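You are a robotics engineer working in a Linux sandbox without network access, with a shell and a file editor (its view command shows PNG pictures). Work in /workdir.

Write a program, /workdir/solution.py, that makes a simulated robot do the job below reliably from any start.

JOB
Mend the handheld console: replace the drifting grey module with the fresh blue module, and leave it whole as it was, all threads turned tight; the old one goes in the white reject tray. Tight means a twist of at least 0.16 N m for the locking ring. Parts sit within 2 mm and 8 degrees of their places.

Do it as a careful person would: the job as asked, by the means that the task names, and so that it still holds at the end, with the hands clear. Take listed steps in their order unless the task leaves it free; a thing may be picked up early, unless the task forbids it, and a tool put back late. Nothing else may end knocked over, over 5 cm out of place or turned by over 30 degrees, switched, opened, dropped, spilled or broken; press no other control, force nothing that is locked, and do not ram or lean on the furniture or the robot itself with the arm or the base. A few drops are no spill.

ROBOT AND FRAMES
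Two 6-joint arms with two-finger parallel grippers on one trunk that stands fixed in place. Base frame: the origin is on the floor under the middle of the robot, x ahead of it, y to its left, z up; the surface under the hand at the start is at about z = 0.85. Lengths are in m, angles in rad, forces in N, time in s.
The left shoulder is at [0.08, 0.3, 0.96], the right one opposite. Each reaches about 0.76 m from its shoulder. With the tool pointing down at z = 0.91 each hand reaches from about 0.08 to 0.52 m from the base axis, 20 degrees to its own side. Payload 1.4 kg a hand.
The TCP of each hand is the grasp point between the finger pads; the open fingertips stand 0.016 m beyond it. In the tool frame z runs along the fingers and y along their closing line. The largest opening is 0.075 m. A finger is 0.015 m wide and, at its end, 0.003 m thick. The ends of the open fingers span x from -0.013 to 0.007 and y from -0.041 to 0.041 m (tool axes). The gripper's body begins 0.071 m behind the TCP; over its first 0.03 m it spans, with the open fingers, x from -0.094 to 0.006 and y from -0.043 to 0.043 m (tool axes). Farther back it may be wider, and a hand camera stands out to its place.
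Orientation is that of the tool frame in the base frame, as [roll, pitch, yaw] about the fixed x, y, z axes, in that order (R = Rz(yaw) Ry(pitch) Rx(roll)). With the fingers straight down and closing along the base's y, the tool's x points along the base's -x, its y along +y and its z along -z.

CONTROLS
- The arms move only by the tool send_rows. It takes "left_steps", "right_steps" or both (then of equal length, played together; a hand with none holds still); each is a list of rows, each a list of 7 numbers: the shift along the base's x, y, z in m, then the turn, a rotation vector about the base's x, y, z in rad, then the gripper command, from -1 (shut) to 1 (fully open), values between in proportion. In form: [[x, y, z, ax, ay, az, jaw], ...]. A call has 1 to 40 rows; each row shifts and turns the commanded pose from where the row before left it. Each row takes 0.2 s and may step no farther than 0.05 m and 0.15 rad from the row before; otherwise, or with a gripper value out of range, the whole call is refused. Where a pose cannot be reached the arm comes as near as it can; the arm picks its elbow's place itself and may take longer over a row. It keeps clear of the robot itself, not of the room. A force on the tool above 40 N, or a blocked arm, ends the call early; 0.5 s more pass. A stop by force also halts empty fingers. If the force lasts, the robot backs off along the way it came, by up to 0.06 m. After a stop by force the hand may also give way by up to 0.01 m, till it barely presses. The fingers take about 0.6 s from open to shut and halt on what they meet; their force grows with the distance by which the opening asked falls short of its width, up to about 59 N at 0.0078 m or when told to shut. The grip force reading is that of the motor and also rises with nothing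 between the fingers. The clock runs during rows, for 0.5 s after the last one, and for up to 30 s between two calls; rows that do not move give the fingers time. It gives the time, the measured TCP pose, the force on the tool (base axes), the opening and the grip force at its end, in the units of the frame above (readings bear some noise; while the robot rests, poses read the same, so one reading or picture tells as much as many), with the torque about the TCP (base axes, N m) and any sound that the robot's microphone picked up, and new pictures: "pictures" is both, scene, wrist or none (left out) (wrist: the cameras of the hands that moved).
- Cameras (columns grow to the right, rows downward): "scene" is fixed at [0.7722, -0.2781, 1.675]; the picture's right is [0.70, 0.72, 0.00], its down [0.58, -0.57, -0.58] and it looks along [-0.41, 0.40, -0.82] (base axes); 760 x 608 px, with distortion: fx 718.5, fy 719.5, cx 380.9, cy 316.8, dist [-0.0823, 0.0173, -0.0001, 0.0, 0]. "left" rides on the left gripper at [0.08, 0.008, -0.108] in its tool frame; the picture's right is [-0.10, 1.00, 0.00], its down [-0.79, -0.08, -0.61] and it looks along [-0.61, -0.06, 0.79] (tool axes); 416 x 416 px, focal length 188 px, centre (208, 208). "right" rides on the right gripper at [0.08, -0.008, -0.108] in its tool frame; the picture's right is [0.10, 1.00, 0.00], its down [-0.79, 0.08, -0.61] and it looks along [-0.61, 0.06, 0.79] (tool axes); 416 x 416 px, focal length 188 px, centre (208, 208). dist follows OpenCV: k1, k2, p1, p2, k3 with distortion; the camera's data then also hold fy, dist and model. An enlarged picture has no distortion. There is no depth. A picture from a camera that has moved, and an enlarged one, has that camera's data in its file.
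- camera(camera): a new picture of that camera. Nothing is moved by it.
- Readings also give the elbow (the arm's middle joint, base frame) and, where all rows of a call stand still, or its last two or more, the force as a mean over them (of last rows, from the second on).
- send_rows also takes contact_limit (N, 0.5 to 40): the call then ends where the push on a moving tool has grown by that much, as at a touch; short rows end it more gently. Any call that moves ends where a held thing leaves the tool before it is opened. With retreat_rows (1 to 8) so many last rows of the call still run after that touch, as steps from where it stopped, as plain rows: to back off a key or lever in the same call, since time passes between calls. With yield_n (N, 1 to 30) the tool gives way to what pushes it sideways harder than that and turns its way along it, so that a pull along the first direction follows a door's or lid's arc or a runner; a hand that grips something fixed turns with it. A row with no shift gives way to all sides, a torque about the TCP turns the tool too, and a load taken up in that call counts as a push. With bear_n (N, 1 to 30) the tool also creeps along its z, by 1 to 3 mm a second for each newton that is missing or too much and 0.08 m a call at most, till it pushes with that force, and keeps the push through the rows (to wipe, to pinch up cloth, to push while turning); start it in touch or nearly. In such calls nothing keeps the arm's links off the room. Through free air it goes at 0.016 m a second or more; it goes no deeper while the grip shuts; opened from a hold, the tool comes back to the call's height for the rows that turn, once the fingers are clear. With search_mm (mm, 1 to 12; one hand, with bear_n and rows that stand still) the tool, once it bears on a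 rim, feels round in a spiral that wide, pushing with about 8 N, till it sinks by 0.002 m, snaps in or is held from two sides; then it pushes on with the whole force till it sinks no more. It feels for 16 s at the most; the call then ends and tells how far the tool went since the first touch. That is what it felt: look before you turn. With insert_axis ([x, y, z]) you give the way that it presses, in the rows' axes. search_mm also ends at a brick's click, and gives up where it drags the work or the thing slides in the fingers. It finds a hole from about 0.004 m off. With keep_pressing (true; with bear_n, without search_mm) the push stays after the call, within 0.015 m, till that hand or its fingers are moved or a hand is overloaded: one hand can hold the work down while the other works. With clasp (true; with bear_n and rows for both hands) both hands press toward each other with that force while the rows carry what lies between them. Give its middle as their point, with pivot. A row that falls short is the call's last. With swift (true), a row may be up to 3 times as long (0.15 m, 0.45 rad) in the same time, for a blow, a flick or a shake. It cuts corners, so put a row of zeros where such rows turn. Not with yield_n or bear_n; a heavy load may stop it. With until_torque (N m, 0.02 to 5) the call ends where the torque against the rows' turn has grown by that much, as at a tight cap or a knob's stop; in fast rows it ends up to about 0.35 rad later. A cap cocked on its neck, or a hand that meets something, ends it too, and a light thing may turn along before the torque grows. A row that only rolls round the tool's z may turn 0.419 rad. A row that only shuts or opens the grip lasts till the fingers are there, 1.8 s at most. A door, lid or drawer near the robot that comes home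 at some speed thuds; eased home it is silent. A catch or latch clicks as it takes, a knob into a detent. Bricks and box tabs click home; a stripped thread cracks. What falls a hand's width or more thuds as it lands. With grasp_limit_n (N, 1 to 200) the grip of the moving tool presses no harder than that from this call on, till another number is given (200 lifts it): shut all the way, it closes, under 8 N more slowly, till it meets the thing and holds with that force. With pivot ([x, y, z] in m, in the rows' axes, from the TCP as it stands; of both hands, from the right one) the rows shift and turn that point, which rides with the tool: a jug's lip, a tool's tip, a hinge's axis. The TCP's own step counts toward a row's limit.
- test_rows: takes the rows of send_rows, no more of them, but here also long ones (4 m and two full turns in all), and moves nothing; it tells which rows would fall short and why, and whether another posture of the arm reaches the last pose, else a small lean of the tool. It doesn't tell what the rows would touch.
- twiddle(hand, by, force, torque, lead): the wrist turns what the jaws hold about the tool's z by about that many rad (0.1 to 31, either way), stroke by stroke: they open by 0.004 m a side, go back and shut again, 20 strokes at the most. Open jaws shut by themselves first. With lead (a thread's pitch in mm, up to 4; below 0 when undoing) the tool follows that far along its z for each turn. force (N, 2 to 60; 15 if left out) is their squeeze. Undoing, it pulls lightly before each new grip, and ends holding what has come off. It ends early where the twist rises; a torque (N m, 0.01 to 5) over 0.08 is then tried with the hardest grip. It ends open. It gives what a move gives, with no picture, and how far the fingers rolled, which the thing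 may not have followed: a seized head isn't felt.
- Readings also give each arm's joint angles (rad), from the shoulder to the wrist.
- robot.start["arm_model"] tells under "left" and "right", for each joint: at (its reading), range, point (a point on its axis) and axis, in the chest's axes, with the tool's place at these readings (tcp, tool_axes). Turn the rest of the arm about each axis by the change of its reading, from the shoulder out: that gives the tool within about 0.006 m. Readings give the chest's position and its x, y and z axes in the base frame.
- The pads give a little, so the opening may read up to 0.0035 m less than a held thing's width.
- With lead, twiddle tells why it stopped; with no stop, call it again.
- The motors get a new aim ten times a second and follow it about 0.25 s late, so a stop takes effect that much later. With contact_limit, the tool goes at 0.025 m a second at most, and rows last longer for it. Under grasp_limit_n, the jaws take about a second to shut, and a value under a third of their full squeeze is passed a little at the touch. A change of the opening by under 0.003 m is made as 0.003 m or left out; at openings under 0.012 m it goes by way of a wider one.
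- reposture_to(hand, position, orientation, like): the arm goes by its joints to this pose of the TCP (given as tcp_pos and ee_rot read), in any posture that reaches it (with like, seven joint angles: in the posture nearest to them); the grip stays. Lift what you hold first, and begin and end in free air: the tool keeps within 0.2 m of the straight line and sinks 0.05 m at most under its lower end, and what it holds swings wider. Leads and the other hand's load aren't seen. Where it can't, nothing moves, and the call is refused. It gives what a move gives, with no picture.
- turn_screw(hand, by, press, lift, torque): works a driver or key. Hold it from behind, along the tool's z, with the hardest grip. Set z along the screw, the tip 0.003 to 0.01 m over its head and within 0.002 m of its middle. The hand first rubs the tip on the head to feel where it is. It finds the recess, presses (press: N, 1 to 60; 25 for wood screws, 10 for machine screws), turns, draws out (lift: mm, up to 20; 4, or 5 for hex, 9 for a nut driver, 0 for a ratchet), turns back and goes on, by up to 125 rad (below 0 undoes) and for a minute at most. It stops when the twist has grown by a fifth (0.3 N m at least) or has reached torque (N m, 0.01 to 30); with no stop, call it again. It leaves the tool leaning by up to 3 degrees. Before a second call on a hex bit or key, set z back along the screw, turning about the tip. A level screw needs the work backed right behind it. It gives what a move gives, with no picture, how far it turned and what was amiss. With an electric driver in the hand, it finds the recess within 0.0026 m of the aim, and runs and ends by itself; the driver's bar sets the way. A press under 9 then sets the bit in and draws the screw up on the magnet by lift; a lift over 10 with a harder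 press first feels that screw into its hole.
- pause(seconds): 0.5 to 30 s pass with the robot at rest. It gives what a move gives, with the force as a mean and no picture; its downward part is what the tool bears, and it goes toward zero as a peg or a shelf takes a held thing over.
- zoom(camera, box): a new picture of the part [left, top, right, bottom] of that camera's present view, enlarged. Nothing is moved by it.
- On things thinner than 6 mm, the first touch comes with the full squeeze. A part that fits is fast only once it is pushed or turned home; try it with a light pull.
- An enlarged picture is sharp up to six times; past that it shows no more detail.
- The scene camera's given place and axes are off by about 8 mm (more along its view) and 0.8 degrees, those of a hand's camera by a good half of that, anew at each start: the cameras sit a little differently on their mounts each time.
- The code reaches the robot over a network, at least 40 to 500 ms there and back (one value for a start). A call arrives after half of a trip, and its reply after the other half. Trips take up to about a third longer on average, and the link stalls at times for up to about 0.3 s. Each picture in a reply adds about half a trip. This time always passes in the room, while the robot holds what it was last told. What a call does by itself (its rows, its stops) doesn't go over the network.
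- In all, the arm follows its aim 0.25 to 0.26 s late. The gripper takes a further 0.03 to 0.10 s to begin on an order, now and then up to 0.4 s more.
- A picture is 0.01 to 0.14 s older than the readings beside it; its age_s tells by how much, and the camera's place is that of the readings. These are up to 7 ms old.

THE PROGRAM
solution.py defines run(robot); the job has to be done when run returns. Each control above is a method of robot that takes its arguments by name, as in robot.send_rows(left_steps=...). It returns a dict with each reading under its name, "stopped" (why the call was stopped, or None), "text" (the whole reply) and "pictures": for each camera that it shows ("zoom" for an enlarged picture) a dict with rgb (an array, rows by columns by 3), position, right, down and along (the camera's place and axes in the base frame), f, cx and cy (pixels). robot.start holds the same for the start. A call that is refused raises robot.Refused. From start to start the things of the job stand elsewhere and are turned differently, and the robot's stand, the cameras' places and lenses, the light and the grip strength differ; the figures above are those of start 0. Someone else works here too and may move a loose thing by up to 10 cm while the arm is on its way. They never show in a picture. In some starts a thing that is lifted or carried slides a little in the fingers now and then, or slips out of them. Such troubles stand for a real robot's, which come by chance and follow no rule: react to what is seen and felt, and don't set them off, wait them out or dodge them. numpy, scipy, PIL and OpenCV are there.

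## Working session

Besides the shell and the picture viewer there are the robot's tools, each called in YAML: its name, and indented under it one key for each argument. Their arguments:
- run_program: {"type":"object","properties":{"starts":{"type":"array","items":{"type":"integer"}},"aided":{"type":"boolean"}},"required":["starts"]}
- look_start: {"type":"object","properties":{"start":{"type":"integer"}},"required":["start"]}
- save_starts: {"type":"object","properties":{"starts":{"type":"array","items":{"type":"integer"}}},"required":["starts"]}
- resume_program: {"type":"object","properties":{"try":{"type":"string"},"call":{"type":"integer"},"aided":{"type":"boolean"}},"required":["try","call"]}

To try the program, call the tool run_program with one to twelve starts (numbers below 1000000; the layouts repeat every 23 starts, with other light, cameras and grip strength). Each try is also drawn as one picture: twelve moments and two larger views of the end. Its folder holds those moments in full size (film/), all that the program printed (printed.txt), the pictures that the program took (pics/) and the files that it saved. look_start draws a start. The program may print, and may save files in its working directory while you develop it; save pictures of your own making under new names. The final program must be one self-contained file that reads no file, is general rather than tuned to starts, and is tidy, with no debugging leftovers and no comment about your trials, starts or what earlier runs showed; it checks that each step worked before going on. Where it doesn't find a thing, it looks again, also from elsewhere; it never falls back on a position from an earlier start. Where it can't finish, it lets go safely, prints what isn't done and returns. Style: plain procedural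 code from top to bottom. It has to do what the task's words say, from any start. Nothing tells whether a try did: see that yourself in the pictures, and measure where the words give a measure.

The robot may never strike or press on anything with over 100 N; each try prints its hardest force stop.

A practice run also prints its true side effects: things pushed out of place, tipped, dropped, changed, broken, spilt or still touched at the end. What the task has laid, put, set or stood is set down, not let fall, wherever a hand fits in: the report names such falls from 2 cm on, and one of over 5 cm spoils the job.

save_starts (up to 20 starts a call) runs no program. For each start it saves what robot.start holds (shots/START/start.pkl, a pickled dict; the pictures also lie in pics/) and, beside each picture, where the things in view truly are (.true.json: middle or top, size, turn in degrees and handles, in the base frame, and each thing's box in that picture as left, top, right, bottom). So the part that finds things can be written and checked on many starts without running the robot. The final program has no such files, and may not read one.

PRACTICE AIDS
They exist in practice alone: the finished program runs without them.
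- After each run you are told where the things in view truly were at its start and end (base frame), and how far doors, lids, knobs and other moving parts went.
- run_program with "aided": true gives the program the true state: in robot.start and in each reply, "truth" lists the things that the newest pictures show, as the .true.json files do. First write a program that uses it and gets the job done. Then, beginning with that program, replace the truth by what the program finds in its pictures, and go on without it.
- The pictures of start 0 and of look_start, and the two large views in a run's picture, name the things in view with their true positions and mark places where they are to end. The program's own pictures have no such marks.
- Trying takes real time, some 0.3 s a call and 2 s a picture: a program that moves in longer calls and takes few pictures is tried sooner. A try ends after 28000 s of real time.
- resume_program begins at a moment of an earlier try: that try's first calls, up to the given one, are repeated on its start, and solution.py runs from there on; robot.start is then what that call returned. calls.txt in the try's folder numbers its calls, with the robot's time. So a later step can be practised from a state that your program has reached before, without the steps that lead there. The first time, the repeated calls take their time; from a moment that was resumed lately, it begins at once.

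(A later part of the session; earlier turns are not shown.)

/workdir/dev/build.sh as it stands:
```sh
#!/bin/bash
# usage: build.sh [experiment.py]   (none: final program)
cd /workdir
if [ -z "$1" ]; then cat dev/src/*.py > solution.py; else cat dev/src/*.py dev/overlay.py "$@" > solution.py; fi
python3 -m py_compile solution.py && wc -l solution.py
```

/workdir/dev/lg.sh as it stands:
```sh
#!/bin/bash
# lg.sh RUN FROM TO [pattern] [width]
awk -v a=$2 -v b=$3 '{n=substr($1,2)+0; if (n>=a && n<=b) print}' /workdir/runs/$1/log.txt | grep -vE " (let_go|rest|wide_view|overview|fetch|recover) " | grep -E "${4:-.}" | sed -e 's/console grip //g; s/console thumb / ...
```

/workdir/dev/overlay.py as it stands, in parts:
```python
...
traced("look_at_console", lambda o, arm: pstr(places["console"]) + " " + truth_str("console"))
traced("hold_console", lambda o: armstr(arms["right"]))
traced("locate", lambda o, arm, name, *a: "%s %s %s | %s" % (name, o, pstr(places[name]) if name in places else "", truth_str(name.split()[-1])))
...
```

run_program:
  starts: [8,0,24,26,27,28]
  aided: true

```text
start 8: the program ran to its end; ended at 71 s after 37 calls; force stops 0; side effects: handheld is still touched; picture: runs/046_start8/film.png
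truly, at the start (base frame, m): fresh blue module middle [0.509, 0.207, 0.861], turned -55.0 degrees; console grip cover middle [0.42, 0.211, 0.874], turned -90.0 degrees; console thumb cap middle [0.432, 0.211, 0.887], turned -90.0 degrees; white reject tray top [0.41, -0.085, 0.854], turned -90.0 degrees; spares tray middle [0.41, 0.325, 0.853], turned -90.0 degrees; handheld console middle [0.42, 0.12, 0.873], turned -90.0 degrees; sponge middle [0.6, 0.27, 0.866]; white reject tray middle [0.41, -0.085, 0.853], turned -90.0 degrees; rubber stamp middle [0.615, 0.435, 0.889], turned -90.0 degrees; board brush middle [0.595, -0.1, 0.867], turned -10.0 degrees; new joystick module middle [0.696, 0.26, 0.863], turned -90.0 degrees; new joystick module middle [0.696, 0.222, 0.863], turned -90.0 degrees; repair ticket middle [0.587, 0.55, 0.85], turned -90.0 degrees; new joystick module middle [0.696, 0.184, 0.863], turned -90.0 degrees; flux-stained main board middle [0.613, 0.05, 0.854], turned -90.0 degrees; scrap tray middle [0.72, 0.35, 0.867], turned -90.0 degrees
truly, at the end (base frame, m): fresh blue module middle [0.509, 0.207, 0.861], turned -55.0 degrees; console grip cover middle [0.42, 0.211, 0.874], turned -90.0 degrees; console thumb cap middle [0.432, 0.211, 0.887], turned -90.0 degrees; white reject tray top [0.41, -0.085, 0.854], turned -90.0 degrees; handheld console middle [0.42, 0.12, 0.873], turned -90.0 degrees; spares tray middle [0.41, 0.325, 0.853], turned -90.0 degrees; white reject tray middle [0.41, -0.085, 0.853], turned -90.0 degrees; flux-stained main board middle [0.613, 0.05, 0.854], turned -90.0 degrees; rubber stamp middle [0.615, 0.435, 0.889], turned -90.0 degrees; board tray middle [0.655, 0.05, 0.856], turned -90.0 degrees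; sponge middle [0.6, 0.27, 0.866]; board brush middle [0.595, -0.1, 0.867], turned -10.0 degrees; repair ticket middle [0.587, 0.55, 0.85], turned -90.0 degrees; unsoldered main board middle [0.701, 0.05, 0.854], turned -90.0 degrees; new joystick module middle [0.696, 0.184, 0.863], turned -90.0 degrees; new joystick module middle [0.696, 0.222, 0.863], turned -90.0 degrees
truly, parts that move: tweezers leg turns from 0 (shut) to 4 (open) degrees: -0 at the start, -0 to -0 on the way, -0 at the end
Traceback (most recent call last):
  File "solution.py", line 1570, in run
    _run(spy)
    ~~~~^^^^^
  File "solution.py", line 1429, in run
    persist(*step)
    ~~~~~~~^^^^^^^
  File "solution.py", line 1560, in persist
    return _persist(step, *a)
  File "solution.py", line 1401, in persist
    return step(*arguments)
  File "solution.py", line 1263, in take_off
    hold_console(23)
    ~~~~~~~~~~~~^^^^
  File "solution.py", line 1502, in outer
    log(name, show(out, *a, **k))
              ~~~~^^^^^^^^^^^^^^
TypeError: <lambda>() takes 1 positional argument but 2 were given

clock 71 calls 37 cpu 15 []

start 0: the program ran to its end; ended at 75 s after 37 calls; force stops 0; side effects: handheld is still touched; picture: runs/046_start0/film.png
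truly, at the start (base frame, m): fresh blue module middle [0.521, 0.292, 0.861], turned 77.0 degrees; console grip cover middle [0.42, 0.111, 0.874], turned -90.0 degrees; console thumb cap middle [0.432, 0.111, 0.887], turned -90.0 degrees; white reject tray top [0.41, -0.185, 0.854], turned -90.0 degrees; spares tray middle [0.41, 0.225, 0.853], turned -90.0 degrees; white reject tray middle [0.41, -0.185, 0.853], turned -90.0 degrees; rubber stamp middle [0.615, 0.335, 0.889], turned -90.0 degrees; board brush middle [0.595, -0.2, 0.867], turned -10.0 degrees; repair ticket middle [0.587, 0.45, 0.85], turned -90.0 degrees; sponge middle [0.6, 0.17, 0.866]; handheld console middle [0.42, 0.02, 0.873], turned -90.0 degrees; ink pad middle [0.7, 0.445, 0.858], turned -90.0 degrees; flux-stained main board middle [0.613, -0.05, 0.854], turned -90.0 degrees; scrap tray middle [0.72, 0.25, 0.867], turned -90.0 degrees; worn joystick module middle [0.723, 0.272, 0.863], turned -90.0 degrees; new joystick module middle [0.696, 0.16, 0.863], turned -90.0 degrees
truly, at the end (base frame, m): fresh blue module middle [0.521, 0.292, 0.861], turned 77.0 degrees; console grip cover middle [0.42, 0.111, 0.874], turned -90.0 degrees; console thumb cap middle [0.432, 0.111, 0.887], turned -90.0 degrees; white reject tray top [0.41, -0.185, 0.854], turned -90.0 degrees; handheld console middle [0.42, 0.02, 0.873], turned -90.0 degrees; spares tray middle [0.41, 0.225, 0.853], turned -90.0 degrees; white reject tray middle [0.41, -0.185, 0.853], turned -90.0 degrees; flux-stained main board middle [0.613, -0.05, 0.854], turned -90.0 degrees; rubber stamp middle [0.615, 0.335, 0.889], turned -90.0 degrees; board tray middle [0.655, -0.05, 0.856], turned -90.0 degrees; sponge middle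 [0.6, 0.17, 0.866]; board brush middle [0.595, -0.2, 0.867], turned -10.0 degrees; repair ticket middle [0.587, 0.45, 0.85], turned -90.0 degrees; unsoldered main board middle [0.701, -0.05, 0.854], turned -90.0 degrees; new joystick module middle [0.696, 0.084, 0.863], turned -90.0 degrees; new joystick module middle [0.696, 0.122, 0.863], turned -90.0 degrees
Traceback (most recent call last):
  File "solution.py", line 1570, in run
    _run(spy)
    ~~~~^^^^^
  File "solution.py", line 1429, in run
    persist(*step)
    ~~~~~~~^^^^^^^
  File "solution.py", line 1560, in persist
    return _persist(step, *a)
  File "solution.py", line 1401, in persist
    return step(*arguments)
  File "solution.py", line 1263, in take_off
    hold_console(23)
    ~~~~~~~~~~~~^^^^
  File "solution.py", line 1502, in outer
    log(name, show(out, *a, **k))
              ~~~~^^^^^^^^^^^^^^
TypeError: <lambda>() takes 1 positional argument but 2 were given

clock 75 calls 37 cpu 14 []

start 24: the program ran to its end; ended at 76 s after 37 calls; force stops 0; side effects: handheld is still touched; picture: runs/046_start24/film.png
truly, at the start (base frame, m): fresh blue module middle [0.372, 0.084, 0.861], turned 9.0 degrees; console grip cover middle [0.47, 0.111, 0.874], turned -90.0 degrees; console thumb cap middle [0.482, 0.111, 0.887], turned -90.0 degrees; white reject tray top [0.46, -0.185, 0.854], turned -90.0 degrees; spares tray middle [0.46, 0.225, 0.853], turned -90.0 degrees; white reject tray middle [0.46, -0.185, 0.853], turned -90.0 degrees; board brush middle [0.645, -0.2, 0.867], turned -10.0 degrees; repair ticket middle [0.637, 0.45, 0.85], turned -90.0 degrees; sponge middle [0.65, 0.17, 0.866]; handheld console middle [0.47, 0.02, 0.873], turned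 -90.0 degrees; flux-stained main board middle [0.663, -0.05, 0.854], turned -90.0 degrees; ink pad middle [0.75, 0.445, 0.858], turned -90.0 degrees; board tray middle [0.705, -0.05, 0.856], turned -90.0 degrees; new joystick module middle [0.746, 0.084, 0.863], turned -90.0 degrees; parts tray middle [0.77, 0.12, 0.861], turned -90.0 degrees; new thumb cap middle [0.792, 0.16, 0.861], turned -90.0 degrees
truly, at the end (base frame, m): fresh blue module middle [0.372, 0.084, 0.861], turned 9.0 degrees; console grip cover middle [0.47, 0.111, 0.874], turned -90.0 degrees; console thumb cap middle [0.482, 0.111, 0.887], turned -90.0 degrees; white reject tray top [0.46, -0.185, 0.854], turned -90.0 degrees; handheld console middle [0.47, 0.02, 0.873], turned -90.0 degrees; spares tray middle [0.46, 0.225, 0.853], turned -90.0 degrees; white reject tray middle [0.46, -0.185, 0.853], turned -90.0 degrees; flux-stained main board middle [0.663, -0.05, 0.854], turned -90.0 degrees; rubber stamp middle [0.665, 0.335, 0.889], turned -90.0 degrees; board tray middle [0.705, -0.05, 0.856], turned -90.0 degrees; sponge middle [0.65, 0.17, 0.866]; board brush middle [0.645, -0.2, 0.867], turned -10.0 degrees; repair ticket middle [0.637, 0.45, 0.85], turned -90.0 degrees; unsoldered main board middle [0.751, -0.05, 0.854], turned -90.0 degrees; new joystick module middle [0.746, 0.084, 0.863], turned -90.0 degrees; parts tray middle [0.77, 0.12, 0.861], turned -90.0 degrees
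Traceback (most recent call last):
  File "solution.py", line 1570, in run
    _run(spy)
    ~~~~^^^^^
  File "solution.py", line 1429, in run
    persist(*step)
    ~~~~~~~^^^^^^^
  File "solution.py", line 1560, in persist
    return _persist(step, *a)
  File "solution.py", line 1401, in persist
    return step(*arguments)
  File "solution.py", line 1263, in take_off
    hold_console(23)
    ~~~~~~~~~~~~^^^^
  File "solution.py", line 1502, in outer
    log(name, show(out, *a, **k))
              ~~~~^^^^^^^^^^^^^^
TypeError: <lambda>() takes 1 positional argument but 2 were given

clock 76 calls 37 cpu 15 []

start 26: the program ran to its end; ended at 73 s after 37 calls; force stops 0; side effects: handheld is still touched; picture: runs/046_start26/film.png
truly, at the start (base frame, m): fresh blue module middle [0.513, 0.059, 0.861], turned -11.0 degrees; console grip cover middle [0.42, 0.161, 0.874], turned -90.0 degrees; console thumb cap middle [0.432, 0.161, 0.887], turned -90.0 degrees; white reject tray top [0.41, -0.135, 0.854], turned -90.0 degrees; spares tray middle [0.41, 0.275, 0.853], turned -90.0 degrees; white reject tray middle [0.41, -0.135, 0.853], turned -90.0 degrees; sponge middle [0.6, 0.22, 0.866]; rubber stamp middle [0.615, 0.385, 0.889], turned -90.0 degrees; handheld console middle [0.42, 0.07, 0.873], turned -90.0 degrees; board brush middle [0.595, -0.15, 0.867], turned -10.0 degrees; repair ticket middle [0.587, 0.5, 0.85], turned -90.0 degrees; new joystick module middle [0.696, 0.172, 0.863], turned -90.0 degrees; new joystick module middle [0.696, 0.134, 0.863], turned -90.0 degrees; parts tray middle [0.72, 0.17, 0.861], turned -90.0 degrees; ink pad middle [0.7, 0.495, 0.858], turned -90.0 degrees; new thumb cap middle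 [0.742, 0.21, 0.861], turned -90.0 degrees
truly, at the end (base frame, m): fresh blue module middle [0.513, 0.059, 0.861], turned -11.0 degrees; console grip cover middle [0.42, 0.161, 0.874], turned -90.0 degrees; console thumb cap middle [0.432, 0.161, 0.887], turned -90.0 degrees; white reject tray top [0.41, -0.135, 0.854], turned -90.0 degrees; handheld console middle [0.42, 0.07, 0.873], turned -90.0 degrees; spares tray middle [0.41, 0.275, 0.853], turned -90.0 degrees; white reject tray middle [0.41, -0.135, 0.853], turned -90.0 degrees; flux-stained main board middle [0.613, 0.0, 0.854], turned -90.0 degrees; rubber stamp middle [0.615, 0.385, 0.889], turned -90.0 degrees; board tray middle [0.655, 0.0, 0.856], turned -90.0 degrees; sponge middle [0.6, 0.22, 0.866]; board brush middle [0.595, -0.15, 0.867], turned -10.0 degrees; repair ticket middle [0.587, 0.5, 0.85], turned -90.0 degrees; unsoldered main board middle [0.701, 0.0, 0.854], turned -90.0 degrees; new joystick module middle [0.696, 0.134, 0.863], turned -90.0 degrees; new joystick module middle [0.696, 0.172, 0.863], turned -90.0 degrees
Traceback (most recent call last):
  File "solution.py", line 1570, in run
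    _run(spy)
    ~~~~^^^^^
  File "solution.py", line 1429, in run
    persist(*step)
    ~~~~~~~^^^^^^^
  File "solution.py", line 1560, in persist
    return _persist(step, *a)
  File "solution.py", line 1401, in persist
    return step(*arguments)
  File "solution.py", line 1263, in take_off
    hold_console(23)
    ~~~~~~~~~~~~^^^^
  File "solution.py", line 1502, in outer
    log(name, show(out, *a, **k))
              ~~~~^^^^^^^^^^^^^^
TypeError: <lambda>() takes 1 positional argument but 2 were given

clock 73 calls 37 cpu 14 []

start 27: the program ran to its end; ended at 81 s after 37 calls; force stops 0; side effects: handheld is still touched; picture: runs/046_start27/film.png
truly, at the start (base frame, m): fresh blue module middle [0.559, 0.213, 0.861], turned 93.0 degrees; console grip cover middle [0.47, 0.211, 0.874], turned -90.0 degrees; console thumb cap middle [0.482, 0.211, 0.887], turned -90.0 degrees; white reject tray top [0.46, -0.085, 0.854], turned -90.0 degrees; spares tray middle [0.46, 0.325, 0.853], turned -90.0 degrees; handheld console middle [0.47, 0.12, 0.873], turned -90.0 degrees; white reject tray middle [0.46, -0.085, 0.853], turned -90.0 degrees; sponge middle [0.65, 0.27, 0.866]; rubber stamp middle [0.665, 0.435, 0.889], turned -90.0 degrees; board brush middle [0.645, -0.1, 0.867], turned -10.0 degrees; repair ticket middle [0.637, 0.55, 0.85], turned -90.0 degrees; new joystick module middle [0.746, 0.26, 0.863], turned -90.0 degrees; new joystick module middle [0.746, 0.222, 0.863], turned -90.0 degrees; flux-stained main board middle [0.663, 0.05, 0.854], turned -90.0 degrees; new joystick module middle [0.746, 0.184, 0.863], turned -90.0 degrees; scrap tray middle [0.77, 0.35, 0.867], turned -90.0 degrees
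truly, at the end (base frame, m): fresh blue module middle [0.559, 0.213, 0.861], turned 93.0 degrees; console grip cover middle [0.47, 0.212, 0.874], turned -90.0 degrees; console thumb cap middle [0.482, 0.211, 0.887], turned -90.0 degrees; white reject tray top [0.46, -0.085, 0.854], turned -90.0 degrees; handheld console middle [0.47, 0.12, 0.873], turned -90.0 degrees; spares tray middle [0.46, 0.325, 0.853], turned -90.0 degrees; white reject tray middle [0.46, -0.085, 0.853], turned -90.0 degrees; flux-stained main board middle [0.663, 0.05, 0.854], turned -90.0 degrees; rubber stamp middle [0.665, 0.435, 0.889], turned -90.0 degrees; board tray middle [0.705, 0.05, 0.856], turned -90.0 degrees; sponge middle [0.65, 0.27, 0.866]; board brush middle [0.645, -0.1, 0.867], turned -10.0 degrees; repair ticket middle [0.637, 0.55, 0.85], turned -90.0 degrees; unsoldered main board middle [0.751, 0.05, 0.854], turned -90.0 degrees; new joystick module middle [0.746, 0.184, 0.863], turned -90.0 degrees; new joystick module middle [0.746, 0.222, 0.863], turned -90.0 degrees
truly, parts that move: tweezers leg turns from 0 (shut) to 4 (open) degrees: -0 at the start, -0 to -0 on the way, -0 at the end
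Traceback (most recent call last):
  File "solution.py", line 1570, in run
    _run(spy)
    ~~~~^^^^^
  File "solution.py", line 1429, in run
    persist(*step)
    ~~~~~~~^^^^^^^
  File "solution.py", line 1560, in persist
    return _persist(step, *a)
  File "solution.py", line 1401, in persist
    return step(*arguments)
  File "solution.py", line 1263, in take_off
    hold_console(23)
    ~~~~~~~~~~~~^^^^
  File "solution.py", line 1502, in outer
    log(name, show(out, *a, **k))
              ~~~~^^^^^^^^^^^^^^
TypeError: <lambda>() takes 1 positional argument but 2 were given

clock 81 calls 37 cpu 14 []

start 28: the program ran to its end; ended at 70 s after 37 calls; force stops 0; side effects: handheld is still touched; picture: runs/046_start28/film.png
truly, at the start (base frame, m): fresh blue module middle [0.453, 0.316, 0.861], turned -101.0 degrees; console grip cover middle [0.42, 0.111, 0.874], turned -90.0 degrees; console thumb cap middle [0.432, 0.111, 0.887], turned -90.0 degrees; white reject tray top [0.41, -0.185, 0.854], turned -90.0 degrees; spares tray middle [0.41, 0.225, 0.853], turned -90.0 degrees; white reject tray middle [0.41, -0.185, 0.853], turned -90.0 degrees; rubber stamp middle [0.615, 0.335, 0.889], turned -90.0 degrees; board brush middle [0.595, -0.2, 0.867], turned -10.0 degrees; repair ticket middle [0.587, 0.45, 0.85], turned -90.0 degrees; sponge middle [0.6, 0.17, 0.866]; handheld console middle [0.42, 0.02, 0.873], turned -90.0 degrees; ink pad middle [0.7, 0.445, 0.858], turned -90.0 degrees; scrap tray middle [0.72, 0.25, 0.867], turned -90.0 degrees; flux-stained main board middle [0.613, -0.05, 0.854], turned -90.0 degrees; new joystick module middle [0.696, 0.16, 0.863], turned -90.0 degrees; new joystick module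 middle [0.696, 0.122, 0.863], turned -90.0 degrees
truly, at the end (base frame, m): fresh blue module middle [0.453, 0.316, 0.861], turned -101.0 degrees; console grip cover middle [0.42, 0.111, 0.874], turned -90.0 degrees; console thumb cap middle [0.432, 0.111, 0.887], turned -90.0 degrees; handheld console middle [0.42, 0.02, 0.873], turned -90.0 degrees; spares tray middle [0.41, 0.225, 0.853], turned -90.0 degrees; white reject tray middle [0.41, -0.185, 0.853], turned -90.0 degrees; flux-stained main board middle [0.613, -0.05, 0.854], turned -90.0 degrees; rubber stamp middle [0.615, 0.335, 0.889], turned -90.0 degrees; board tray middle [0.655, -0.05, 0.856], turned -90.0 degrees; sponge middle [0.6, 0.17, 0.866]; board brush middle [0.595, -0.2, 0.867], turned -10.0 degrees; repair ticket middle [0.587, 0.45, 0.85], turned -90.0 degrees; unsoldered main board middle [0.701, -0.05, 0.854], turned -90.0 degrees; new joystick module middle [0.696, 0.084, 0.863], turned -90.0 degrees; new joystick module middle [0.696, 0.122, 0.863], turned -90.0 degrees; new joystick module middle [0.696, 0.16, 0.863], turned -90.0 degrees
Traceback (most recent call last):
  File "solution.py", line 1570, in run
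    _run(spy)
    ~~~~^^^^^
  File "solution.py", line 1429, in run
    persist(*step)
    ~~~~~~~^^^^^^^
  File "solution.py", line 1560, in persist
    return _persist(step, *a)
  File "solution.py", line 1401, in persist
    return step(*arguments)
  File "solution.py", line 1263, in take_off
    hold_console(23)
    ~~~~~~~~~~~~^^^^
  File "solution.py", line 1502, in outer
    log(name, show(out, *a, **k))
              ~~~~^^^^^^^^^^^^^^
TypeError: <lambda>() takes 1 positional argument but 2 were given

clock 70 calls 37 cpu 14 []
```

```bash
cd /workdir; sed -i 's/traced("hold_console", lambda o: /traced("hold_console", lambda o, *a: /' dev/overlay.py; dev/build.sh dev/full.py
```

```text
1576 solution.py
```

run_program:
  starts: [8,0,24,26,27,28]
  aided: true

```text
start 8: the program ran to its end; ended at 607 s after 339 calls; force stops 0; side effects: none; picture: runs/047_start8/film.png
truly, at the start (base frame, m): fresh blue module middle [0.509, 0.207, 0.861], turned -55.0 degrees; console grip cover middle [0.42, 0.211, 0.874], turned -90.0 degrees; console thumb cap middle [0.432, 0.211, 0.887], turned -90.0 degrees; white reject tray top [0.41, -0.085, 0.854], turned -90.0 degrees; spares tray middle [0.41, 0.325, 0.853], turned -90.0 degrees; handheld console middle [0.42, 0.12, 0.873], turned -90.0 degrees; sponge middle [0.6, 0.27, 0.866]; white reject tray middle [0.41, -0.085, 0.853], turned -90.0 degrees; rubber stamp middle [0.615, 0.435, 0.889], turned -90.0 degrees; board brush middle [0.595, -0.1, 0.867], turned -10.0 degrees; new joystick module middle [0.696, 0.26, 0.863], turned -90.0 degrees; new joystick module middle [0.696, 0.222, 0.863], turned -90.0 degrees; repair ticket middle [0.587, 0.55, 0.85], turned -90.0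 degrees; new joystick module middle [0.696, 0.184, 0.863], turned -90.0 degrees; flux-stained main board middle [0.613, 0.05, 0.854], turned -90.0 degrees; scrap tray middle [0.72, 0.35, 0.867], turned -90.0 degrees
truly, at the end (base frame, m): fresh blue module middle [0.429, 0.21, 0.875], turned -89.0 degrees; locking ring middle [0.429, 0.211, 0.872], turned -37.0 degrees; console grip cover middle [0.417, 0.211, 0.874], turned -90.0 degrees; console thumb cap middle [0.429, 0.211, 0.887], turned -90.0 degrees; drifting grey module middle [0.41, -0.085, 0.865], turned -90.0 degrees; white reject tray top [0.41, -0.085, 0.854], turned -90.0 degrees; spares tray middle [0.41, 0.325, 0.853], turned -90.0 degrees; handheld console middle [0.418, 0.12, 0.873], turned -89.0 degrees; sponge middle [0.6, 0.27, 0.866]; white reject tray middle [0.41, -0.085, 0.853], turned -90.0 degrees; rubber stamp middle [0.615, 0.435, 0.889], turned -90.0 degrees; board brush middle [0.595, -0.1, 0.867], turned -10.0 degrees; repair ticket middle [0.587, 0.55, 0.85], turned -90.0 degrees; new joystick module middle [0.696, 0.26, 0.863], turned -90.0 degrees; new joystick module middle [0.696, 0.222, 0.863], turned -90.0 degrees; scrap tray middle [0.72, 0.35, 0.867], turned -90.0 degrees
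truly, parts that move: tweezers leg turns from 0 (shut) to 4 (open) degrees: -0 at the start, -0 to -0 on the way, -0 at the end
clock 607 calls 339 cpu 24 []

start 0: the program ran to its end; ended at 617 s after 328 calls; force stops 0; side effects: none; picture: runs/047_start0/film.png
truly, at the start (base frame, m): fresh blue module middle [0.521, 0.292, 0.861], turned 77.0 degrees; console grip cover middle [0.42, 0.111, 0.874], turned -90.0 degrees; console thumb cap middle [0.432, 0.111, 0.887], turned -90.0 degrees; white reject tray top [0.41, -0.185, 0.854], turned -90.0 degrees; spares tray middle [0.41, 0.225, 0.853], turned -90.0 degrees; white reject tray middle [0.41, -0.185, 0.853], turned -90.0 degrees; rubber stamp middle [0.615, 0.335, 0.889], turned -90.0 degrees; board brush middle [0.595, -0.2, 0.867], turned -10.0 degrees; repair ticket middle [0.587, 0.45, 0.85], turned -90.0 degrees; sponge middle [0.6, 0.17, 0.866]; handheld console middle [0.42, 0.02, 0.873], turned -90.0 degrees; ink pad middle [0.7, 0.445, 0.858], turned -90.0 degrees; flux-stained main board middle [0.613, -0.05, 0.854], turned -90.0 degrees; scrap tray middle [0.72, 0.25, 0.867], turned -90.0 degrees; worn joystick module middle [0.723, 0.272, 0.863], turned -90.0 degrees; new joystick module middle [0.696, 0.16, 0.863], turned -90.0 degrees
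truly, at the end (base frame, m): fresh blue module middle [0.428, 0.111, 0.875], turned -89.0 degrees; locking ring middle [0.428, 0.112, 0.872], turned -116.0 degrees; console grip cover middle [0.416, 0.112, 0.874], turned -89.0 degrees; console thumb cap middle [0.428, 0.112, 0.887], turned -99.0 degrees; drifting grey module middle [0.411, -0.184, 0.865], turned -90.0 degrees; white reject tray top [0.41, -0.185, 0.854], turned -90.0 degrees; spares tray middle [0.41, 0.225, 0.853], turned -90.0 degrees; white reject tray middle [0.41, -0.185, 0.853], turned -90.0 degrees; rubber stamp middle [0.615, 0.335, 0.889], turned -90.0 degrees; board brush middle [0.595, -0.2, 0.867], turned -10.0 degrees; repair ticket middle [0.587, 0.45, 0.85], turned -90.0 degrees; sponge middle [0.6, 0.17, 0.866]; handheld console middle [0.418, 0.021, 0.873], turned -89.0 degrees; ink pad middle [0.7, 0.445, 0.858], turned -90.0 degrees; scrap tray middle [0.72, 0.25, 0.867], turned -90.0 degrees; worn joystick module middle [0.723, 0.272, 0.863], turned -90.0 degrees
clock 617 calls 328 cpu 25 []

start 24: the program ran to its end; ended at 626 s after 334 calls; force stops 0; side effects: none; picture: runs/047_start24/film.png
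truly, at the start (base frame, m): fresh blue module middle [0.372, 0.084, 0.861], turned 9.0 degrees; console grip cover middle [0.47, 0.111, 0.874], turned -90.0 degrees; console thumb cap middle [0.482, 0.111, 0.887], turned -90.0 degrees; white reject tray top [0.46, -0.185, 0.854], turned -90.0 degrees; spares tray middle [0.46, 0.225, 0.853], turned -90.0 degrees; white reject tray middle [0.46, -0.185, 0.853], turned -90.0 degrees; board brush middle [0.645, -0.2, 0.867], turned -10.0 degrees; repair ticket middle [0.637, 0.45, 0.85], turned -90.0 degrees; sponge middle [0.65, 0.17, 0.866]; handheld console middle [0.47, 0.02, 0.873], turned -90.0 degrees; flux-stained main board middle [0.663, -0.05, 0.854], turned -90.0 degrees; ink pad middle [0.75, 0.445, 0.858], turned -90.0 degrees; board tray middle [0.705, -0.05, 0.856], turned -90.0 degrees; new joystick module middle [0.746, 0.084, 0.863], turned -90.0 degrees; parts tray middle [0.77, 0.12, 0.861], turned -90.0 degrees; new thumb cap middle [0.792, 0.16, 0.861], turned -90.0 degrees
truly, at the end (base frame, m): fresh blue module middle [0.479, 0.112, 0.875], turned -89.0 degrees; locking ring middle [0.479, 0.113, 0.872], turned -116.0 degrees; console grip cover middle [0.467, 0.113, 0.874], turned -89.0 degrees; console thumb cap middle [0.479, 0.113, 0.887], turned -97.0 degrees; drifting grey module middle [0.46, -0.185, 0.865], turned -90.0 degrees; white reject tray top [0.46, -0.185, 0.854], turned -90.0 degrees; spares tray middle [0.46, 0.225, 0.853], turned -90.0 degrees; white reject tray middle [0.46, -0.185, 0.853], turned -90.0 degrees; rubber stamp middle [0.665, 0.335, 0.889], turned -90.0 degrees; board brush middle [0.645, -0.2, 0.867], turned -10.0 degrees; repair ticket middle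 [0.637, 0.45, 0.85], turned -90.0 degrees; sponge middle [0.65, 0.17, 0.866]; handheld console middle [0.468, 0.022, 0.873], turned -89.0 degrees; ink pad middle [0.75, 0.445, 0.858], turned -90.0 degrees; flux-stained main board middle [0.663, -0.05, 0.854], turned -90.0 degrees; scrap tray middle [0.77, 0.25, 0.867], turned -90.0 degrees
clock 626 calls 334 cpu 24 ['the locking ring was not where it had been@190']

start 26: the program ran to its end; ended at 655 s after 354 calls; force stops 0; side effects: none; picture: runs/047_start26/film.png
truly, at the start (base frame, m): fresh blue module middle [0.513, 0.059, 0.861], turned -11.0 degrees; console grip cover middle [0.42, 0.161, 0.874], turned -90.0 degrees; console thumb cap middle [0.432, 0.161, 0.887], turned -90.0 degrees; white reject tray top [0.41, -0.135, 0.854], turned -90.0 degrees; spares tray middle [0.41, 0.275, 0.853], turned -90.0 degrees; white reject tray middle [0.41, -0.135, 0.853], turned -90.0 degrees; sponge middle [0.6, 0.22, 0.866]; rubber stamp middle [0.615, 0.385, 0.889], turned -90.0 degrees; handheld console middle [0.42, 0.07, 0.873], turned -90.0 degrees; board brush middle [0.595, -0.15, 0.867], turned -10.0 degrees; repair ticket middle [0.587, 0.5, 0.85], turned -90.0 degrees; new joystick module middle [0.696, 0.172, 0.863], turned -90.0 degrees; new joystick module middle [0.696, 0.134, 0.863], turned -90.0 degrees; parts tray middle [0.72, 0.17, 0.861], turned -90.0 degrees; ink pad middle [0.7, 0.495, 0.858], turned -90.0 degrees; new thumb cap middle [0.742, 0.21, 0.861], turned -90.0 degrees
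truly, at the end (base frame, m): fresh blue module middle [0.432, 0.163, 0.875], turned -90.0 degrees; locking ring middle [0.432, 0.164, 0.872], turned -122.0 degrees; console grip cover middle [0.42, 0.164, 0.874], turned -91.0 degrees; console thumb cap middle [0.432, 0.164, 0.887], turned -102.0 degrees; drifting grey module middle [0.411, -0.136, 0.865], turned -90.0 degrees; white reject tray top [0.41, -0.135, 0.854], turned -90.0 degrees; spares tray middle [0.41, 0.275, 0.853], turned -90.0 degrees; white reject tray middle [0.41, -0.135, 0.853], turned -90.0 degrees; sponge middle [0.6, 0.22, 0.866]; rubber stamp middle [0.615, 0.385, 0.889], turned -90.0 degrees; handheld console middle [0.419, 0.073, 0.873], turned -90.0 degrees; board brush middle [0.595, -0.15, 0.867], turned -10.0 degrees; repair ticket middle [0.587, 0.5, 0.85], turned -90.0 degrees; new joystick module middle [0.696, 0.21, 0.863], turned -90.0 degrees; scrap tray middle [0.72, 0.3, 0.867], turned -90.0 degrees; worn joystick module middle [0.723, 0.322, 0.863], turned -90.0 degrees
clock 655 calls 354 cpu 26 ['stopped in row 14 (right hand): the held thing left the tool; the commanded pose is now the measured one@142']

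start 27: the program ran to its end; ended at 682 s after 334 calls; force stops 0; side effects: none; picture: runs/047_start27/film.png
truly, at the start (base frame, m): fresh blue module middle [0.559, 0.213, 0.861], turned 93.0 degrees; console grip cover middle [0.47, 0.211, 0.874], turned -90.0 degrees; console thumb cap middle [0.482, 0.211, 0.887], turned -90.0 degrees; white reject tray top [0.46, -0.085, 0.854], turned -90.0 degrees; spares tray middle [0.46, 0.325, 0.853], turned -90.0 degrees; handheld console middle [0.47, 0.12, 0.873], turned -90.0 degrees; white reject tray middle [0.46, -0.085, 0.853], turned -90.0 degrees; sponge middle [0.65, 0.27, 0.866]; rubber stamp middle [0.665, 0.435, 0.889], turned -90.0 degrees; board brush middle [0.645, -0.1, 0.867], turned -10.0 degrees; repair ticket middle [0.637, 0.55, 0.85], turned -90.0 degrees; new joystick module middle [0.746, 0.26, 0.863], turned -90.0 degrees; new joystick module middle [0.746, 0.222, 0.863], turned -90.0 degrees; flux-stained main board middle [0.663, 0.05, 0.854], turned -90.0 degrees; new joystick module middle [0.746, 0.184, 0.863], turned -90.0 degrees; scrap tray middle [0.77, 0.35, 0.867], turned -90.0 degrees
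truly, at the end (base frame, m): fresh blue module middle [0.478, 0.208, 0.875], turned -89.0 degrees; locking ring middle [0.478, 0.209, 0.872], turned -38.0 degrees; console grip cover middle [0.466, 0.21, 0.874], turned -90.0 degrees; console thumb cap middle [0.478, 0.209, 0.887], turned -90.0 degrees; drifting grey module middle [0.46, -0.085, 0.865], turned -89.0 degrees; white reject tray top [0.46, -0.085, 0.854], turned -90.0 degrees; spares tray middle [0.46, 0.325, 0.853], turned -90.0 degrees; handheld console middle [0.467, 0.118, 0.873], turned -89.0 degrees; white reject tray middle [0.46, -0.085, 0.853], turned -90.0 degrees; sponge middle [0.65, 0.27, 0.866]; rubber stamp middle [0.665, 0.435, 0.889], turned -90.0 degrees; board brush middle [0.645, -0.1, 0.867], turned -10.0 degrees; repair ticket middle [0.637, 0.55, 0.85], turned -90.0 degrees; new joystick module middle [0.746, 0.26, 0.863], turned -90.0 degrees; new joystick module middle [0.746, 0.222, 0.863], turned -90.0 degrees; flux-stained main board middle [0.663, 0.05, 0.854], turned -90.0 degrees
truly, parts that move: tweezers leg turns from 0 (shut) to 4 (open) degrees: -0 at the start, -0 to -0 on the way, -0 at the end
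clock 682 calls 334 cpu 25 []

start 28: the program ran to its end; ended at 575 s after 327 calls; force stops 0; side effects: none; picture: runs/047_start28/film.png
truly, at the start (base frame, m): fresh blue module middle [0.453, 0.316, 0.861], turned -101.0 degrees; console grip cover middle [0.42, 0.111, 0.874], turned -90.0 degrees; console thumb cap middle [0.432, 0.111, 0.887], turned -90.0 degrees; white reject tray top [0.41, -0.185, 0.854], turned -90.0 degrees; spares tray middle [0.41, 0.225, 0.853], turned -90.0 degrees; white reject tray middle [0.41, -0.185, 0.853], turned -90.0 degrees; rubber stamp middle [0.615, 0.335, 0.889], turned -90.0 degrees; board brush middle [0.595, -0.2, 0.867], turned -10.0 degrees; repair ticket middle [0.587, 0.45, 0.85], turned -90.0 degrees; sponge middle [0.6, 0.17, 0.866]; handheld console middle [0.42, 0.02, 0.873], turned -90.0 degrees; ink pad middle [0.7, 0.445, 0.858], turned -90.0 degrees; scrap tray middle [0.72, 0.25, 0.867], turned -90.0 degrees; flux-stained main board middle [0.613, -0.05, 0.854], turned -90.0 degrees; new joystick module middle [0.696, 0.16, 0.863], turned -90.0 degrees; new joystick module middle [0.696, 0.122, 0.863], turned -90.0 degrees
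truly, at the end (base frame, m): fresh blue module middle [0.427, 0.112, 0.875], turned -88.0 degrees; locking ring middle [0.427, 0.113, 0.872], turned -36.0 degrees; console grip cover middle [0.415, 0.113, 0.874], turned -89.0 degrees; console thumb cap middle [0.427, 0.113, 0.887], turned -99.0 degrees; drifting grey module middle [0.409, -0.186, 0.865], turned -90.0 degrees; white reject tray top [0.41, -0.185, 0.854], turned -90.0 degrees; spares tray middle [0.41, 0.225, 0.853], turned -90.0 degrees; white reject tray middle [0.41, -0.185, 0.853], turned -90.0 degrees; rubber stamp middle [0.615, 0.335, 0.889], turned -90.0 degrees; board brush middle [0.595, -0.2, 0.867], turned -10.0 degrees; repair ticket middle [0.587, 0.45, 0.85], turned -90.0 degrees; sponge middle [0.6, 0.17, 0.866]; handheld console middle [0.418, 0.022, 0.873], turned -88.0 degrees; ink pad middle [0.7, 0.445, 0.858], turned -90.0 degrees; scrap tray middle [0.72, 0.25, 0.867], turned -90.0 degrees; worn joystick module middle [0.723, 0.272, 0.863], turned -90.0 degrees
clock 575 calls 327 cpu 24 []
```

```bash
cd /workdir; dev/lg.sh 047_start26 130 175 "" 260
```

```text
[131 270] rec#26 greymodule q=0.93 (335.2 -1.2 853.6 | -0.6 -0.4 -0.6) d(0.6 -0.5 0.1 | -0.7 -0.4 -0.1)
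[131 270] locate grey module True (335.2 -1.2 853.6 | 0.0 0.0 -0.6) | blue module [513, 59, 861] y-11.0 t0; grey module [331, 1, 861] y-90.0 t0
[131 270] set_down (335.9 -1.3 850.0 | 0.0 0.0 -0.2)
[131 270] ==== STEP 5 put the grey module in the reject tray | blue module [513, 59, 861] y-11.0 t0; cover [421, 477, 860] y-90.0 t0; cap [439, 369, 859] y-90.0 t0; console [420, 70, 873] y-90.0 t0; locking ring [360, 378, 858] y-33.0 t0(old); grey module [331
[132 275] travel l pads [360.4 318. 961.7] w 39.7 F -0.9 err (0.4 -1.9 1.7 | -0.2 -0.1 -0.1)
[133 278] travel r pads [ 409.9 -143.7 984. ] w 75.0 F -0.6 err (-0.5 -0.6 -1.0 | -0.1 0.2 -0.3)
[134 278] wide_view
[134 278] tray_in [ 0.4158 -0.1383 0.855 ] white reject tray [410, -135, 853] y-90.0 t0
[134 278] find_tray [] None
[135 282] travel r pads [336.1 -0.7 907.2] w 75.0 F -0.2 err (0.9 0.5 -1.5 | -0.0 -0.2 0.1)
[136 282] rec#27 greymodule q=0.91 (334.0 1.0 851.8 | 0.3 -0.3 -0.2) d(-1.2 2.2 -1.8 | 0.3 -0.3 0.4)
[136 282] locate grey module True (334.0 1.0 851.8 | 0.0 0.0 -0.2) | blue module [513, 59, 861] y-11.0 t0; grey module [331, 1, 861] y-90.0 t0
[138 285] move r pads [334.4 0.2 868.2] w 40.0 F 1.0 err (0.4 -0.8 1.4 | -0.1 -0.0 -0.1)
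[139 286] take_hold r pads [334.4 -0.3 868.3] w 17.8 F -0.4
[140 288] move r pads [335.9 0.1 882.5] w 17.8 F 0.3 err (1.5 0.3 -0.8 | 0.3 -0.2 -0.0)
[141 288] fit#28 greymodule q=0.35 (336.1 0.3 867.5 | 1.5 -0.3 -0.5) d(0.2 0.2 -0.1 | 1.4 -0.1 -0.2)
[141 288] rec#29 greymodule q=0.88 (334.6 2.2 866.2 | 1.4 -0.5 -0.5) d(-5.6 2.1 -2.2 | 1.5 23.8 0.2)
[141 288] see_in_hand True r pads [335.9 0.1 882.5] w 17.8 F 0.3 part (334.6 2.2 866.2 | 1.4 -0.5 -0.5) hold (1.5 -1.7 16.3 | -1.3 -13.8 0.5) | blue module [513, 59, 861] y-11.0 t0; grey module [332, 3, 875] y-90.0 t1
[142 292] >> stopped in row 14 (right hand): the held thing left the tool; the commanded pose is now the measured one stopped in row 14 (right hand): the held thing left the tool; the commanded pose is now the measured one
[142 292] !! TROUBLE in carry : stopped in row 14 (right hand): the held thing left the tool; the commanded pose is now the measured one | blue module [513, 59, 861] y-11.0 t0(old); cover [421, 477, 860] y-90.0 t0(old); cap [439, 369, 859] y-90.0 t0(old); cons
[147 300] travel r pads [ 359.1 -320. 960.4] w 15.0 F 1.4 err (-0.9 -0.0 0.4 | 0.1 -0.1 0.1)
[148 303] travel r pads [ 389. -152.8 982.4] w 75.0 F 0.4 err (0.3 -1.4 -2.6 | -0.3 0.4 -0.4)
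[149 303] wide_view
[149 303] tray_in [ 0.4151 -0.1379 0.855 ] white reject tray [410, -135, 853] y-90.0 t0
[149 303] find_tray [] None
[150 305] travel r pads [ 389.2 -149.8 983.9] w 75.0 F 0.7 err (0.2 -0.0 -1.1 | -0.0 0.2 -0.1)
[151 305] wide_view
[151 305] hints blue module []
[151 305] hints grey module [[0.604, -0.158, 0.86], [0.548, -0.148, 0.86], [0.39, -0.142, 0.86], [0.558, -0.09, 0.86], [0.4, -0.058, 0.86], [0.56, -0.05, 0.86], [0.284, -0.046, 0.86], [0.592, -0.004, 0.86], [0.556, 0.046, 0.86], [0.56, 0.066, 0.86], [0.612, 0.
[152 305] rec#30 greymodule q=0.94 (400.4 -135.3 852.8 | -0.0 -0.2 -4.9) d(10.4 6.7 2.8 | -0.0 -0.2 -4.9)
[152 305] locate grey module True (400.4 -135.3 852.8 | 0.0 0.0 -4.9) | blue module [513, 59, 861] y-11.0 t0; grey module [394, -133, 865] y-95.0 t0
[152 305] search ['grey module'] None
[153 308] travel r pads [ 398.7 -135.1 908.4] w 75.0 F -0.6 err (-1.6 0.2 0.6 | -0.3 0.1 0.1)
[154 308] rec#31 greymodule q=0.91 (398.7 -135.1 853.5 | -0.1 -0.2 -4.7) d(-1.7 0.2 0.7 | -0.1 -0.2 0.2)
[154 308] locate grey module True (398.7 -135.1 853.5 | 0.0 0.0 -4.7) | blue module [513, 59, 861] y-11.0 t0; grey module [394, -133, 865] y-95.0 t0
[156 312] move r pads [ 398.7 -135. 869.4] w 40.0 F -1.1 err (0.1 0.1 0.9 | -0.0 -0.1 0.2)
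[157 313] take_hold r pads [ 398.7 -134.8 869.4] w 17.8 F 0.5
[158 314] move r pads [ 398.6 -135.1 883.2] w 17.8 F -1.2 err (-0.1 -0.2 -1.2 | -0.3 -0.1 -0.0)
[159 314] fit#32 greymodule q=0.43 (398.0 -135.0 867.0 | -0.7 0.9 -5.3) d(-0.6 0.3 -1.2 | -0.2 1.2 -0.8)
[159 314] rec#33 greymodule q=0.90 (398.8 -133.4 866.6 | -0.4 -0.7 -4.9) d(-4.1 2.2 -2.5 | 1.9 23.5 -0.5)
[159 314] see_in_hand True r pads [ 398.6 -135.1 883.2] w 17.8 F -1.2 part (398.8 -133.4 866.6 | -0.4 -0.7 -4.9) hold (0.1 -1.9 16.6 | 0.0 -13.6 0.3) | blue module [513, 59, 861] y-11.0 t0; grey module [395, -132, 879] y-95.0 t0
[160 318] carry r pads [ 413.2 -139.2 881.8] w 17.8 F -0.7 part (413.0 -137.3 865.2 | 0.0 0.4 0.1) err (-2.1 0.6 -0.8 | 0.0 0.4 0.1)
[161 318] fit#34 greymodule q=0.89 (412.5 -137.3 865.7 | -0.0 0.3 0.1) d(-0.5 -0.0 0.5 | -0.0 -0.0 -0.0)
[161 318] see_in_hand True r pads [ 413.2 -139.2 881.8] w 17.8 F -0.7 part (412.5 -137.3 865.7 | -0.0 0.3 0.1) hold (0.6 -1.8 16.1 | 0.1 -13.6 0.3) | blue module [513, 59, 861] y-11.0 t0; grey module [409, -135, 878] y-90.0 t1
[165 324] rec#35 greymodule q=0.93 (415.7 -138.7 853.1 | -0.2 -0.4 0.0) d(0.8 -0.4 -0.9 | -0.2 -0.4 -0.1)
[165 324] locate grey module True (415.7 -138.7 853.1 | 0.0 0.0 0.0) | blue module [513, 59, 861] y-11.0 t0; grey module [411, -136, 865] y-90.0 t0
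[165 324] set_down (415.1 -137.9 854.0 | 0.0 0.0 0.0)
[166 327] travel r pads [ 388.8 -151.1 986.6] w 74.6 F -2.5 err (0.7 -0.1 1.6 | 0.1 0.1 0.0)
[167 327] wide_view
[167 327] tray_in [ 0.4156 -0.138 0.855 ] white reject tray [410, -135, 853] y-90.0 t0
[167 327] find_tray [] None
[168 327] rec#36 greymodule q=0.92 (417.1 -138.2 853.1 | 0.3 -0.3 0.2) d(1.4 0.5 -0.1 | 0.3 -0.3 0.2)
[168 327] locate grey module True (417.1 -138.2 853.1 | 0.0 0.0 0.2) | blue module [513, 59, 861] y-11.0 t0; grey module [411, -136, 865] y-90.0 t0
[168 327] ==== STEP 6 put on the blue module | blue module [513, 59, 861] y-11.0 t0; cover [421, 477, 860] y-90.0 t0; cap [439, 369, 859] y-90.0 t0; console [420, 70, 873] y-90.0 t0; locking ring [360, 378, 858] y-33.0 t0(old); grey module [411, -136, 865] y-9
[169 327] overview
[169 327] hints blue module [[0.528, 0.05, 0.86]]
[170 330] travel r pads [ 361.2 -318.3 959.9] w 74.6 F -0.2 err (1.2 1.7 -0.1 | 0.0 -0.5 0.1)
[171 334] travel l pads [485.6 73.5 986.3] w 74.6 F 1.1 err (1.2 -0.8 1.3 | -0.2 -0.1 -0.0)
[172 334] wide_view
[172 334] hints blue module [[0.508, 0.058, 0.86]]
[173 334] rec#37 bluemodule q=0.92 (517.0 56.2 853.2 | -0.1 0.2 78.9) d(9.0 -1.8 3.2 | -0.3 0.1 78.9)
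[173 334] locate blue module True (517.0 56.2 853.2 | 0.0 0.0 78.9) | blue module [513, 59, 861] y-11.0 t0; grey module [411, -136, 865] y-90.0 t0
[173 334] search ['blue module'] None
[174 337] travel l pads [516. 58.1 907. ] w 74.6 F -0.6 err (-0.9 1.9 -1.2 | 0.3 0.2 0.2)
[175 337] rec#38 bluemodule q=0.89 (516.7 56.0 853.8 | -0.1 0.2 78.9) d(-0.3 -0.1 0.5 | -0.2 -0.0 -0.0)
[175 337] locate blue module True (516.7 56.0 853.8 | 0.0 0.0 78.9) | blue module [513, 59, 861] y-11.0 t0; grey module [411, -136, 865] y-90.0 t0
```

```bash
cd /workdir; awk '$1>134 && $1<147' runs/047_start26/forces.txt | cut -c1-200; cat runs/047_start26/printed.txt | head; ls runs/047_start26; grep -h "see_in_hand" runs/047_start26/log.txt | cut -c1-220
```

```text
135 281.5 r 14 l F[-0.6, -0.9, 0.1] T[0.02, 0.02, 0.02] w39.7 g0 r F[1.8, 3.5, -0.2] T[-0.01, 0.03, 0.01] w75.0 g0
137 283.2 r 2 l F[-0.8, -1.1, -0.8] T[0.01, 0.01, 0.01] w39.7 g0 r F[-1.1, -1.2, -1.6] T[0.05, 0.0, 0.02] w40.0 g0
138 285.2 r 7 l F[-1.0, 0.0, -0.3] T[-0.01, -0.01, 0.05] w39.7 g0 r F[-0.2, -2.4, 1.0] T[-0.06, 0.02, 0.05] w40.0 g0
139 286.5 r 2 l F[-1.2, -0.4, -0.2] T[0.02, 0.03, 0.01] w39.7 g0 r F[-0.3, -1.4, -0.4] T[-0.04, -0.01, 0.01] w17.8 g58
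140 287.9 r 4 l F[-0.6, -0.2, 0.0] T[0.0, 0.0, 0.02] w39.7 g0 r F[-1.1, -0.7, 0.3] T[0.03, 0.0, -0.03] w17.8 g59
142 292.1 r 18 l F[0.0, -1.1, 0.0] T[0.0, -0.01, 0.0] w39.7 g0 r F[0.8, -0.4, 2.5] T[0.0, 0.05, 0.02] w0.0 g45
143 293.3 l 2 l F[0.1, 0.3, 0.7] T[0.0, 0.02, -0.01] w54.7 g0 r F[-0.3, -0.4, -1.1] T[-0.01, 0.0, 0.03] w0.0 g45
144 294.4 r 2 l F[-0.7, 0.1, -0.6] T[0.02, 0.0, 0.0] w54.7 g0 r F[-0.5, -0.9, -0.4] T[0.0, 0.0, -0.01] w0.0 g46
145 295.6 r 2 l F[0.2, 0.0, -0.7] T[-0.01, 0.01, 0.05] w54.7 g0 r F[0.1, 0.6, 0.6] T[0.03, 0.02, 0.01] w15.0 g0
146 297.3 r 5 l F[0.0, -0.6, -0.2] T[0.0, 0.0, 0.02] w54.7 g0 r F[1.7, 1.6, 0.3] T[0.01, 0.05, -0.01] w15.0 g0
clock 655 calls 354 cpu 26 ['stopped in row 14 (right hand): the held thing left the tool; the commanded pose is now the measured one@142']
calls.txt
cp_0.pkl
cp_1.pkl
cp_10.pkl
cp_2.pkl
cp_3.pkl
cp_4.pkl
cp_5.pkl
cp_6.pkl
cp_7.pkl
cp_8.pkl
cp_9.pkl
film
film.png
fits
forces.txt
log.txt
pics
printed.txt
solution.py
wide
[44 88] see_in_hand True l pads [448.  367.3 877.6] w 19.0 F -0.3 part (445.5 366.9 863.8 | -0.1 -1.9 -0.2) hold (2.9 0.4 13.7 | 0.0 -12.0 -0.2) | console thumb cap [440, 368, 873] y-90.0 t1; new thumb cap [742, 210, 861
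[57 114] see_in_hand True l pads [426.2 476.8 874.8] w 52.9 F -0.4 part (439.9 476.1 860.9 | -0.0 -0.1 -0.5) hold (-13.7 0.6 14.0 | -0.1 -13.6 0.2) | console grip cover [422, 476, 871] y-90.0 t1
[102 208] see_in_hand True l pads [365.  375.7 874.1] w 44.2 F -2.5 part (363.0 375.3 858.9 | 0.1 0.4 -2.5) hold (1.8 0.6 15.2 | -0.2 -14.2 2.1) | locking ring [357, 377, 868] y-35.0 t1
[127 265] see_in_hand True l pads [335.7   1.2 876.3] w 17.8 F -2.1 part (334.4 1.9 862.0 | 0.6 -0.4 -0.1) hold (1.4 -0.6 14.2 | -0.5 -13.5 0.2) | fresh blue module [513, 59, 861] y-11.0 t0; new joystick module [696, 172
[141 288] see_in_hand True r pads [335.9   0.1 882.5] w 17.8 F 0.3 part (334.6 2.2 866.2 | 1.4 -0.5 -0.5) hold (1.5 -1.7 16.3 | -1.3 -13.8 0.5) | fresh blue module [513, 59, 861] y-11.0 t0; new joystick module [696, 172,
[159 314] see_in_hand True r pads [ 398.6 -135.1  883.2] w 17.8 F -1.2 part (398.8 -133.4 866.6 | -0.4 -0.7 -4.9) hold (0.1 -1.9 16.6 | 0.0 -13.6 0.3) | fresh blue module [513, 59, 861] y-11.0 t0; new joystick module [69
[161 318] see_in_hand True r pads [ 413.2 -139.2  881.8] w 17.8 F -0.7 part (412.5 -137.3 865.7 | -0.0 0.3 0.1) hold (0.6 -1.8 16.1 | 0.1 -13.6 0.3) | fresh blue module [513, 59, 861] y-11.0 t0; new joystick module [696,
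[180 344] see_in_hand True l pads [515.3  57.  880.5] w 14.6 F 0.6 part (515.1 55.4 865.1 | 0.1 0.9 78.6) hold (1.3 0.2 15.4 | 1.2 -26.0 -90.2) | fresh blue module [512, 59, 872] y-11.0 t1; new joystick module [696, 172,
[182 349] see_in_hand True l pads [519.   55.  882.1] w 14.6 F -0.3 part (517.5 54.8 866.6 | 0.0 0.4 0.0) hold (1.3 0.3 15.5 | 1.4 -26.1 -90.2) | fresh blue module [512, 55, 875] y-90.0 t1; new joystick module [696, 172,
[193 367] see_in_hand True l pads [518.   51.1 880.6] w 17.8 F 1.0 part (517.3 51.7 866.2 | -0.2 -0.2 0.0) hold (0.7 -0.6 14.4 | 0.3 -25.7 -0.1) | fresh blue module [512, 54, 874] y-90.0 t0; new joystick module [696, 172
[200 382] see_in_hand True l pads [436.9 158.  908.1] w 17.8 F 0.1 part (436.1 158.6 893.7 | 0.1 0.2 -0.5) hold (0.7 -0.6 14.4 | 0.2 -25.7 -0.0) | fresh blue module [431, 159, 904] y-90.0 t0; new joystick module [696, 13
[214 410] see_in_hand True l pads [365.4 378.9 878.5] w 44.3 F 0.1 part (366.6 378.5 865.8 | 1.2 0.0 -2.6) hold (-1.3 0.6 12.8 | -1.3 -14.1 0.4) | locking ring [361, 379, 875] y-33.0 t1
[216 415] see_in_hand True l pads [438.4 161.  905.9] w 44.3 F -0.2 part (439.8 160.5 893.1 | 0.1 0.1 0.4) hold (-1.4 0.6 12.8 | -1.3 -14.2 0.2) | locking ring [434, 163, 901] y-30.0 t0
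[314 564] see_in_hand True l pads [424.9 476.7 875.9] w 52.9 F 0.9 part (437.8 476.3 862.0 | 1.2 0.5 -0.5) hold (-13.0 0.6 13.8 | -1.3 -14.3 0.2) | console grip cover [419, 476, 873] y-90.0 t0
[316 569] see_in_hand True l pads [420.8 161.5 912.9] w 52.7 F -0.9 part (434.0 161.5 894.1 | 0.4 -1.6 1.1) hold (-12.6 0.4 19.1 | -1.7 -12.5 -0.2) | console grip cover [416, 163, 903] y-89.0 t1
[325 589] see_in_hand True l pads [425.5 161.7 917. ] w 52.7 F -0.6 part (438.7 160.3 897.2 | -1.1 -1.0 -1.1) hold (-12.9 0.7 20.1 | -0.9 -11.8 0.1) | console grip cover [420, 162, 908] y-91.0 t2
[339 619] see_in_hand True l pads [444.8 367.9 884. ] w 10.8 F 0.9 part (444.6 367.5 866.3 | 0.1 -1.7 2.2) hold (0.8 0.4 17.7 | -0.2 -12.2 -2.7) | console thumb cap [439, 368, 875] y-96.0 t1; new thumb cap [742, 210, 861
[341 624] see_in_hand True l pads [438.7 163.4 912.3] w 18.6 F 0.4 part (437.7 163.0 894.5 | -0.0 0.2 -1.1) hold (0.9 0.4 17.8 | -0.1 -12.3 -2.6) | console thumb cap [433, 165, 903] y-101.0 t2; new thumb cap [742, 210, 8
```

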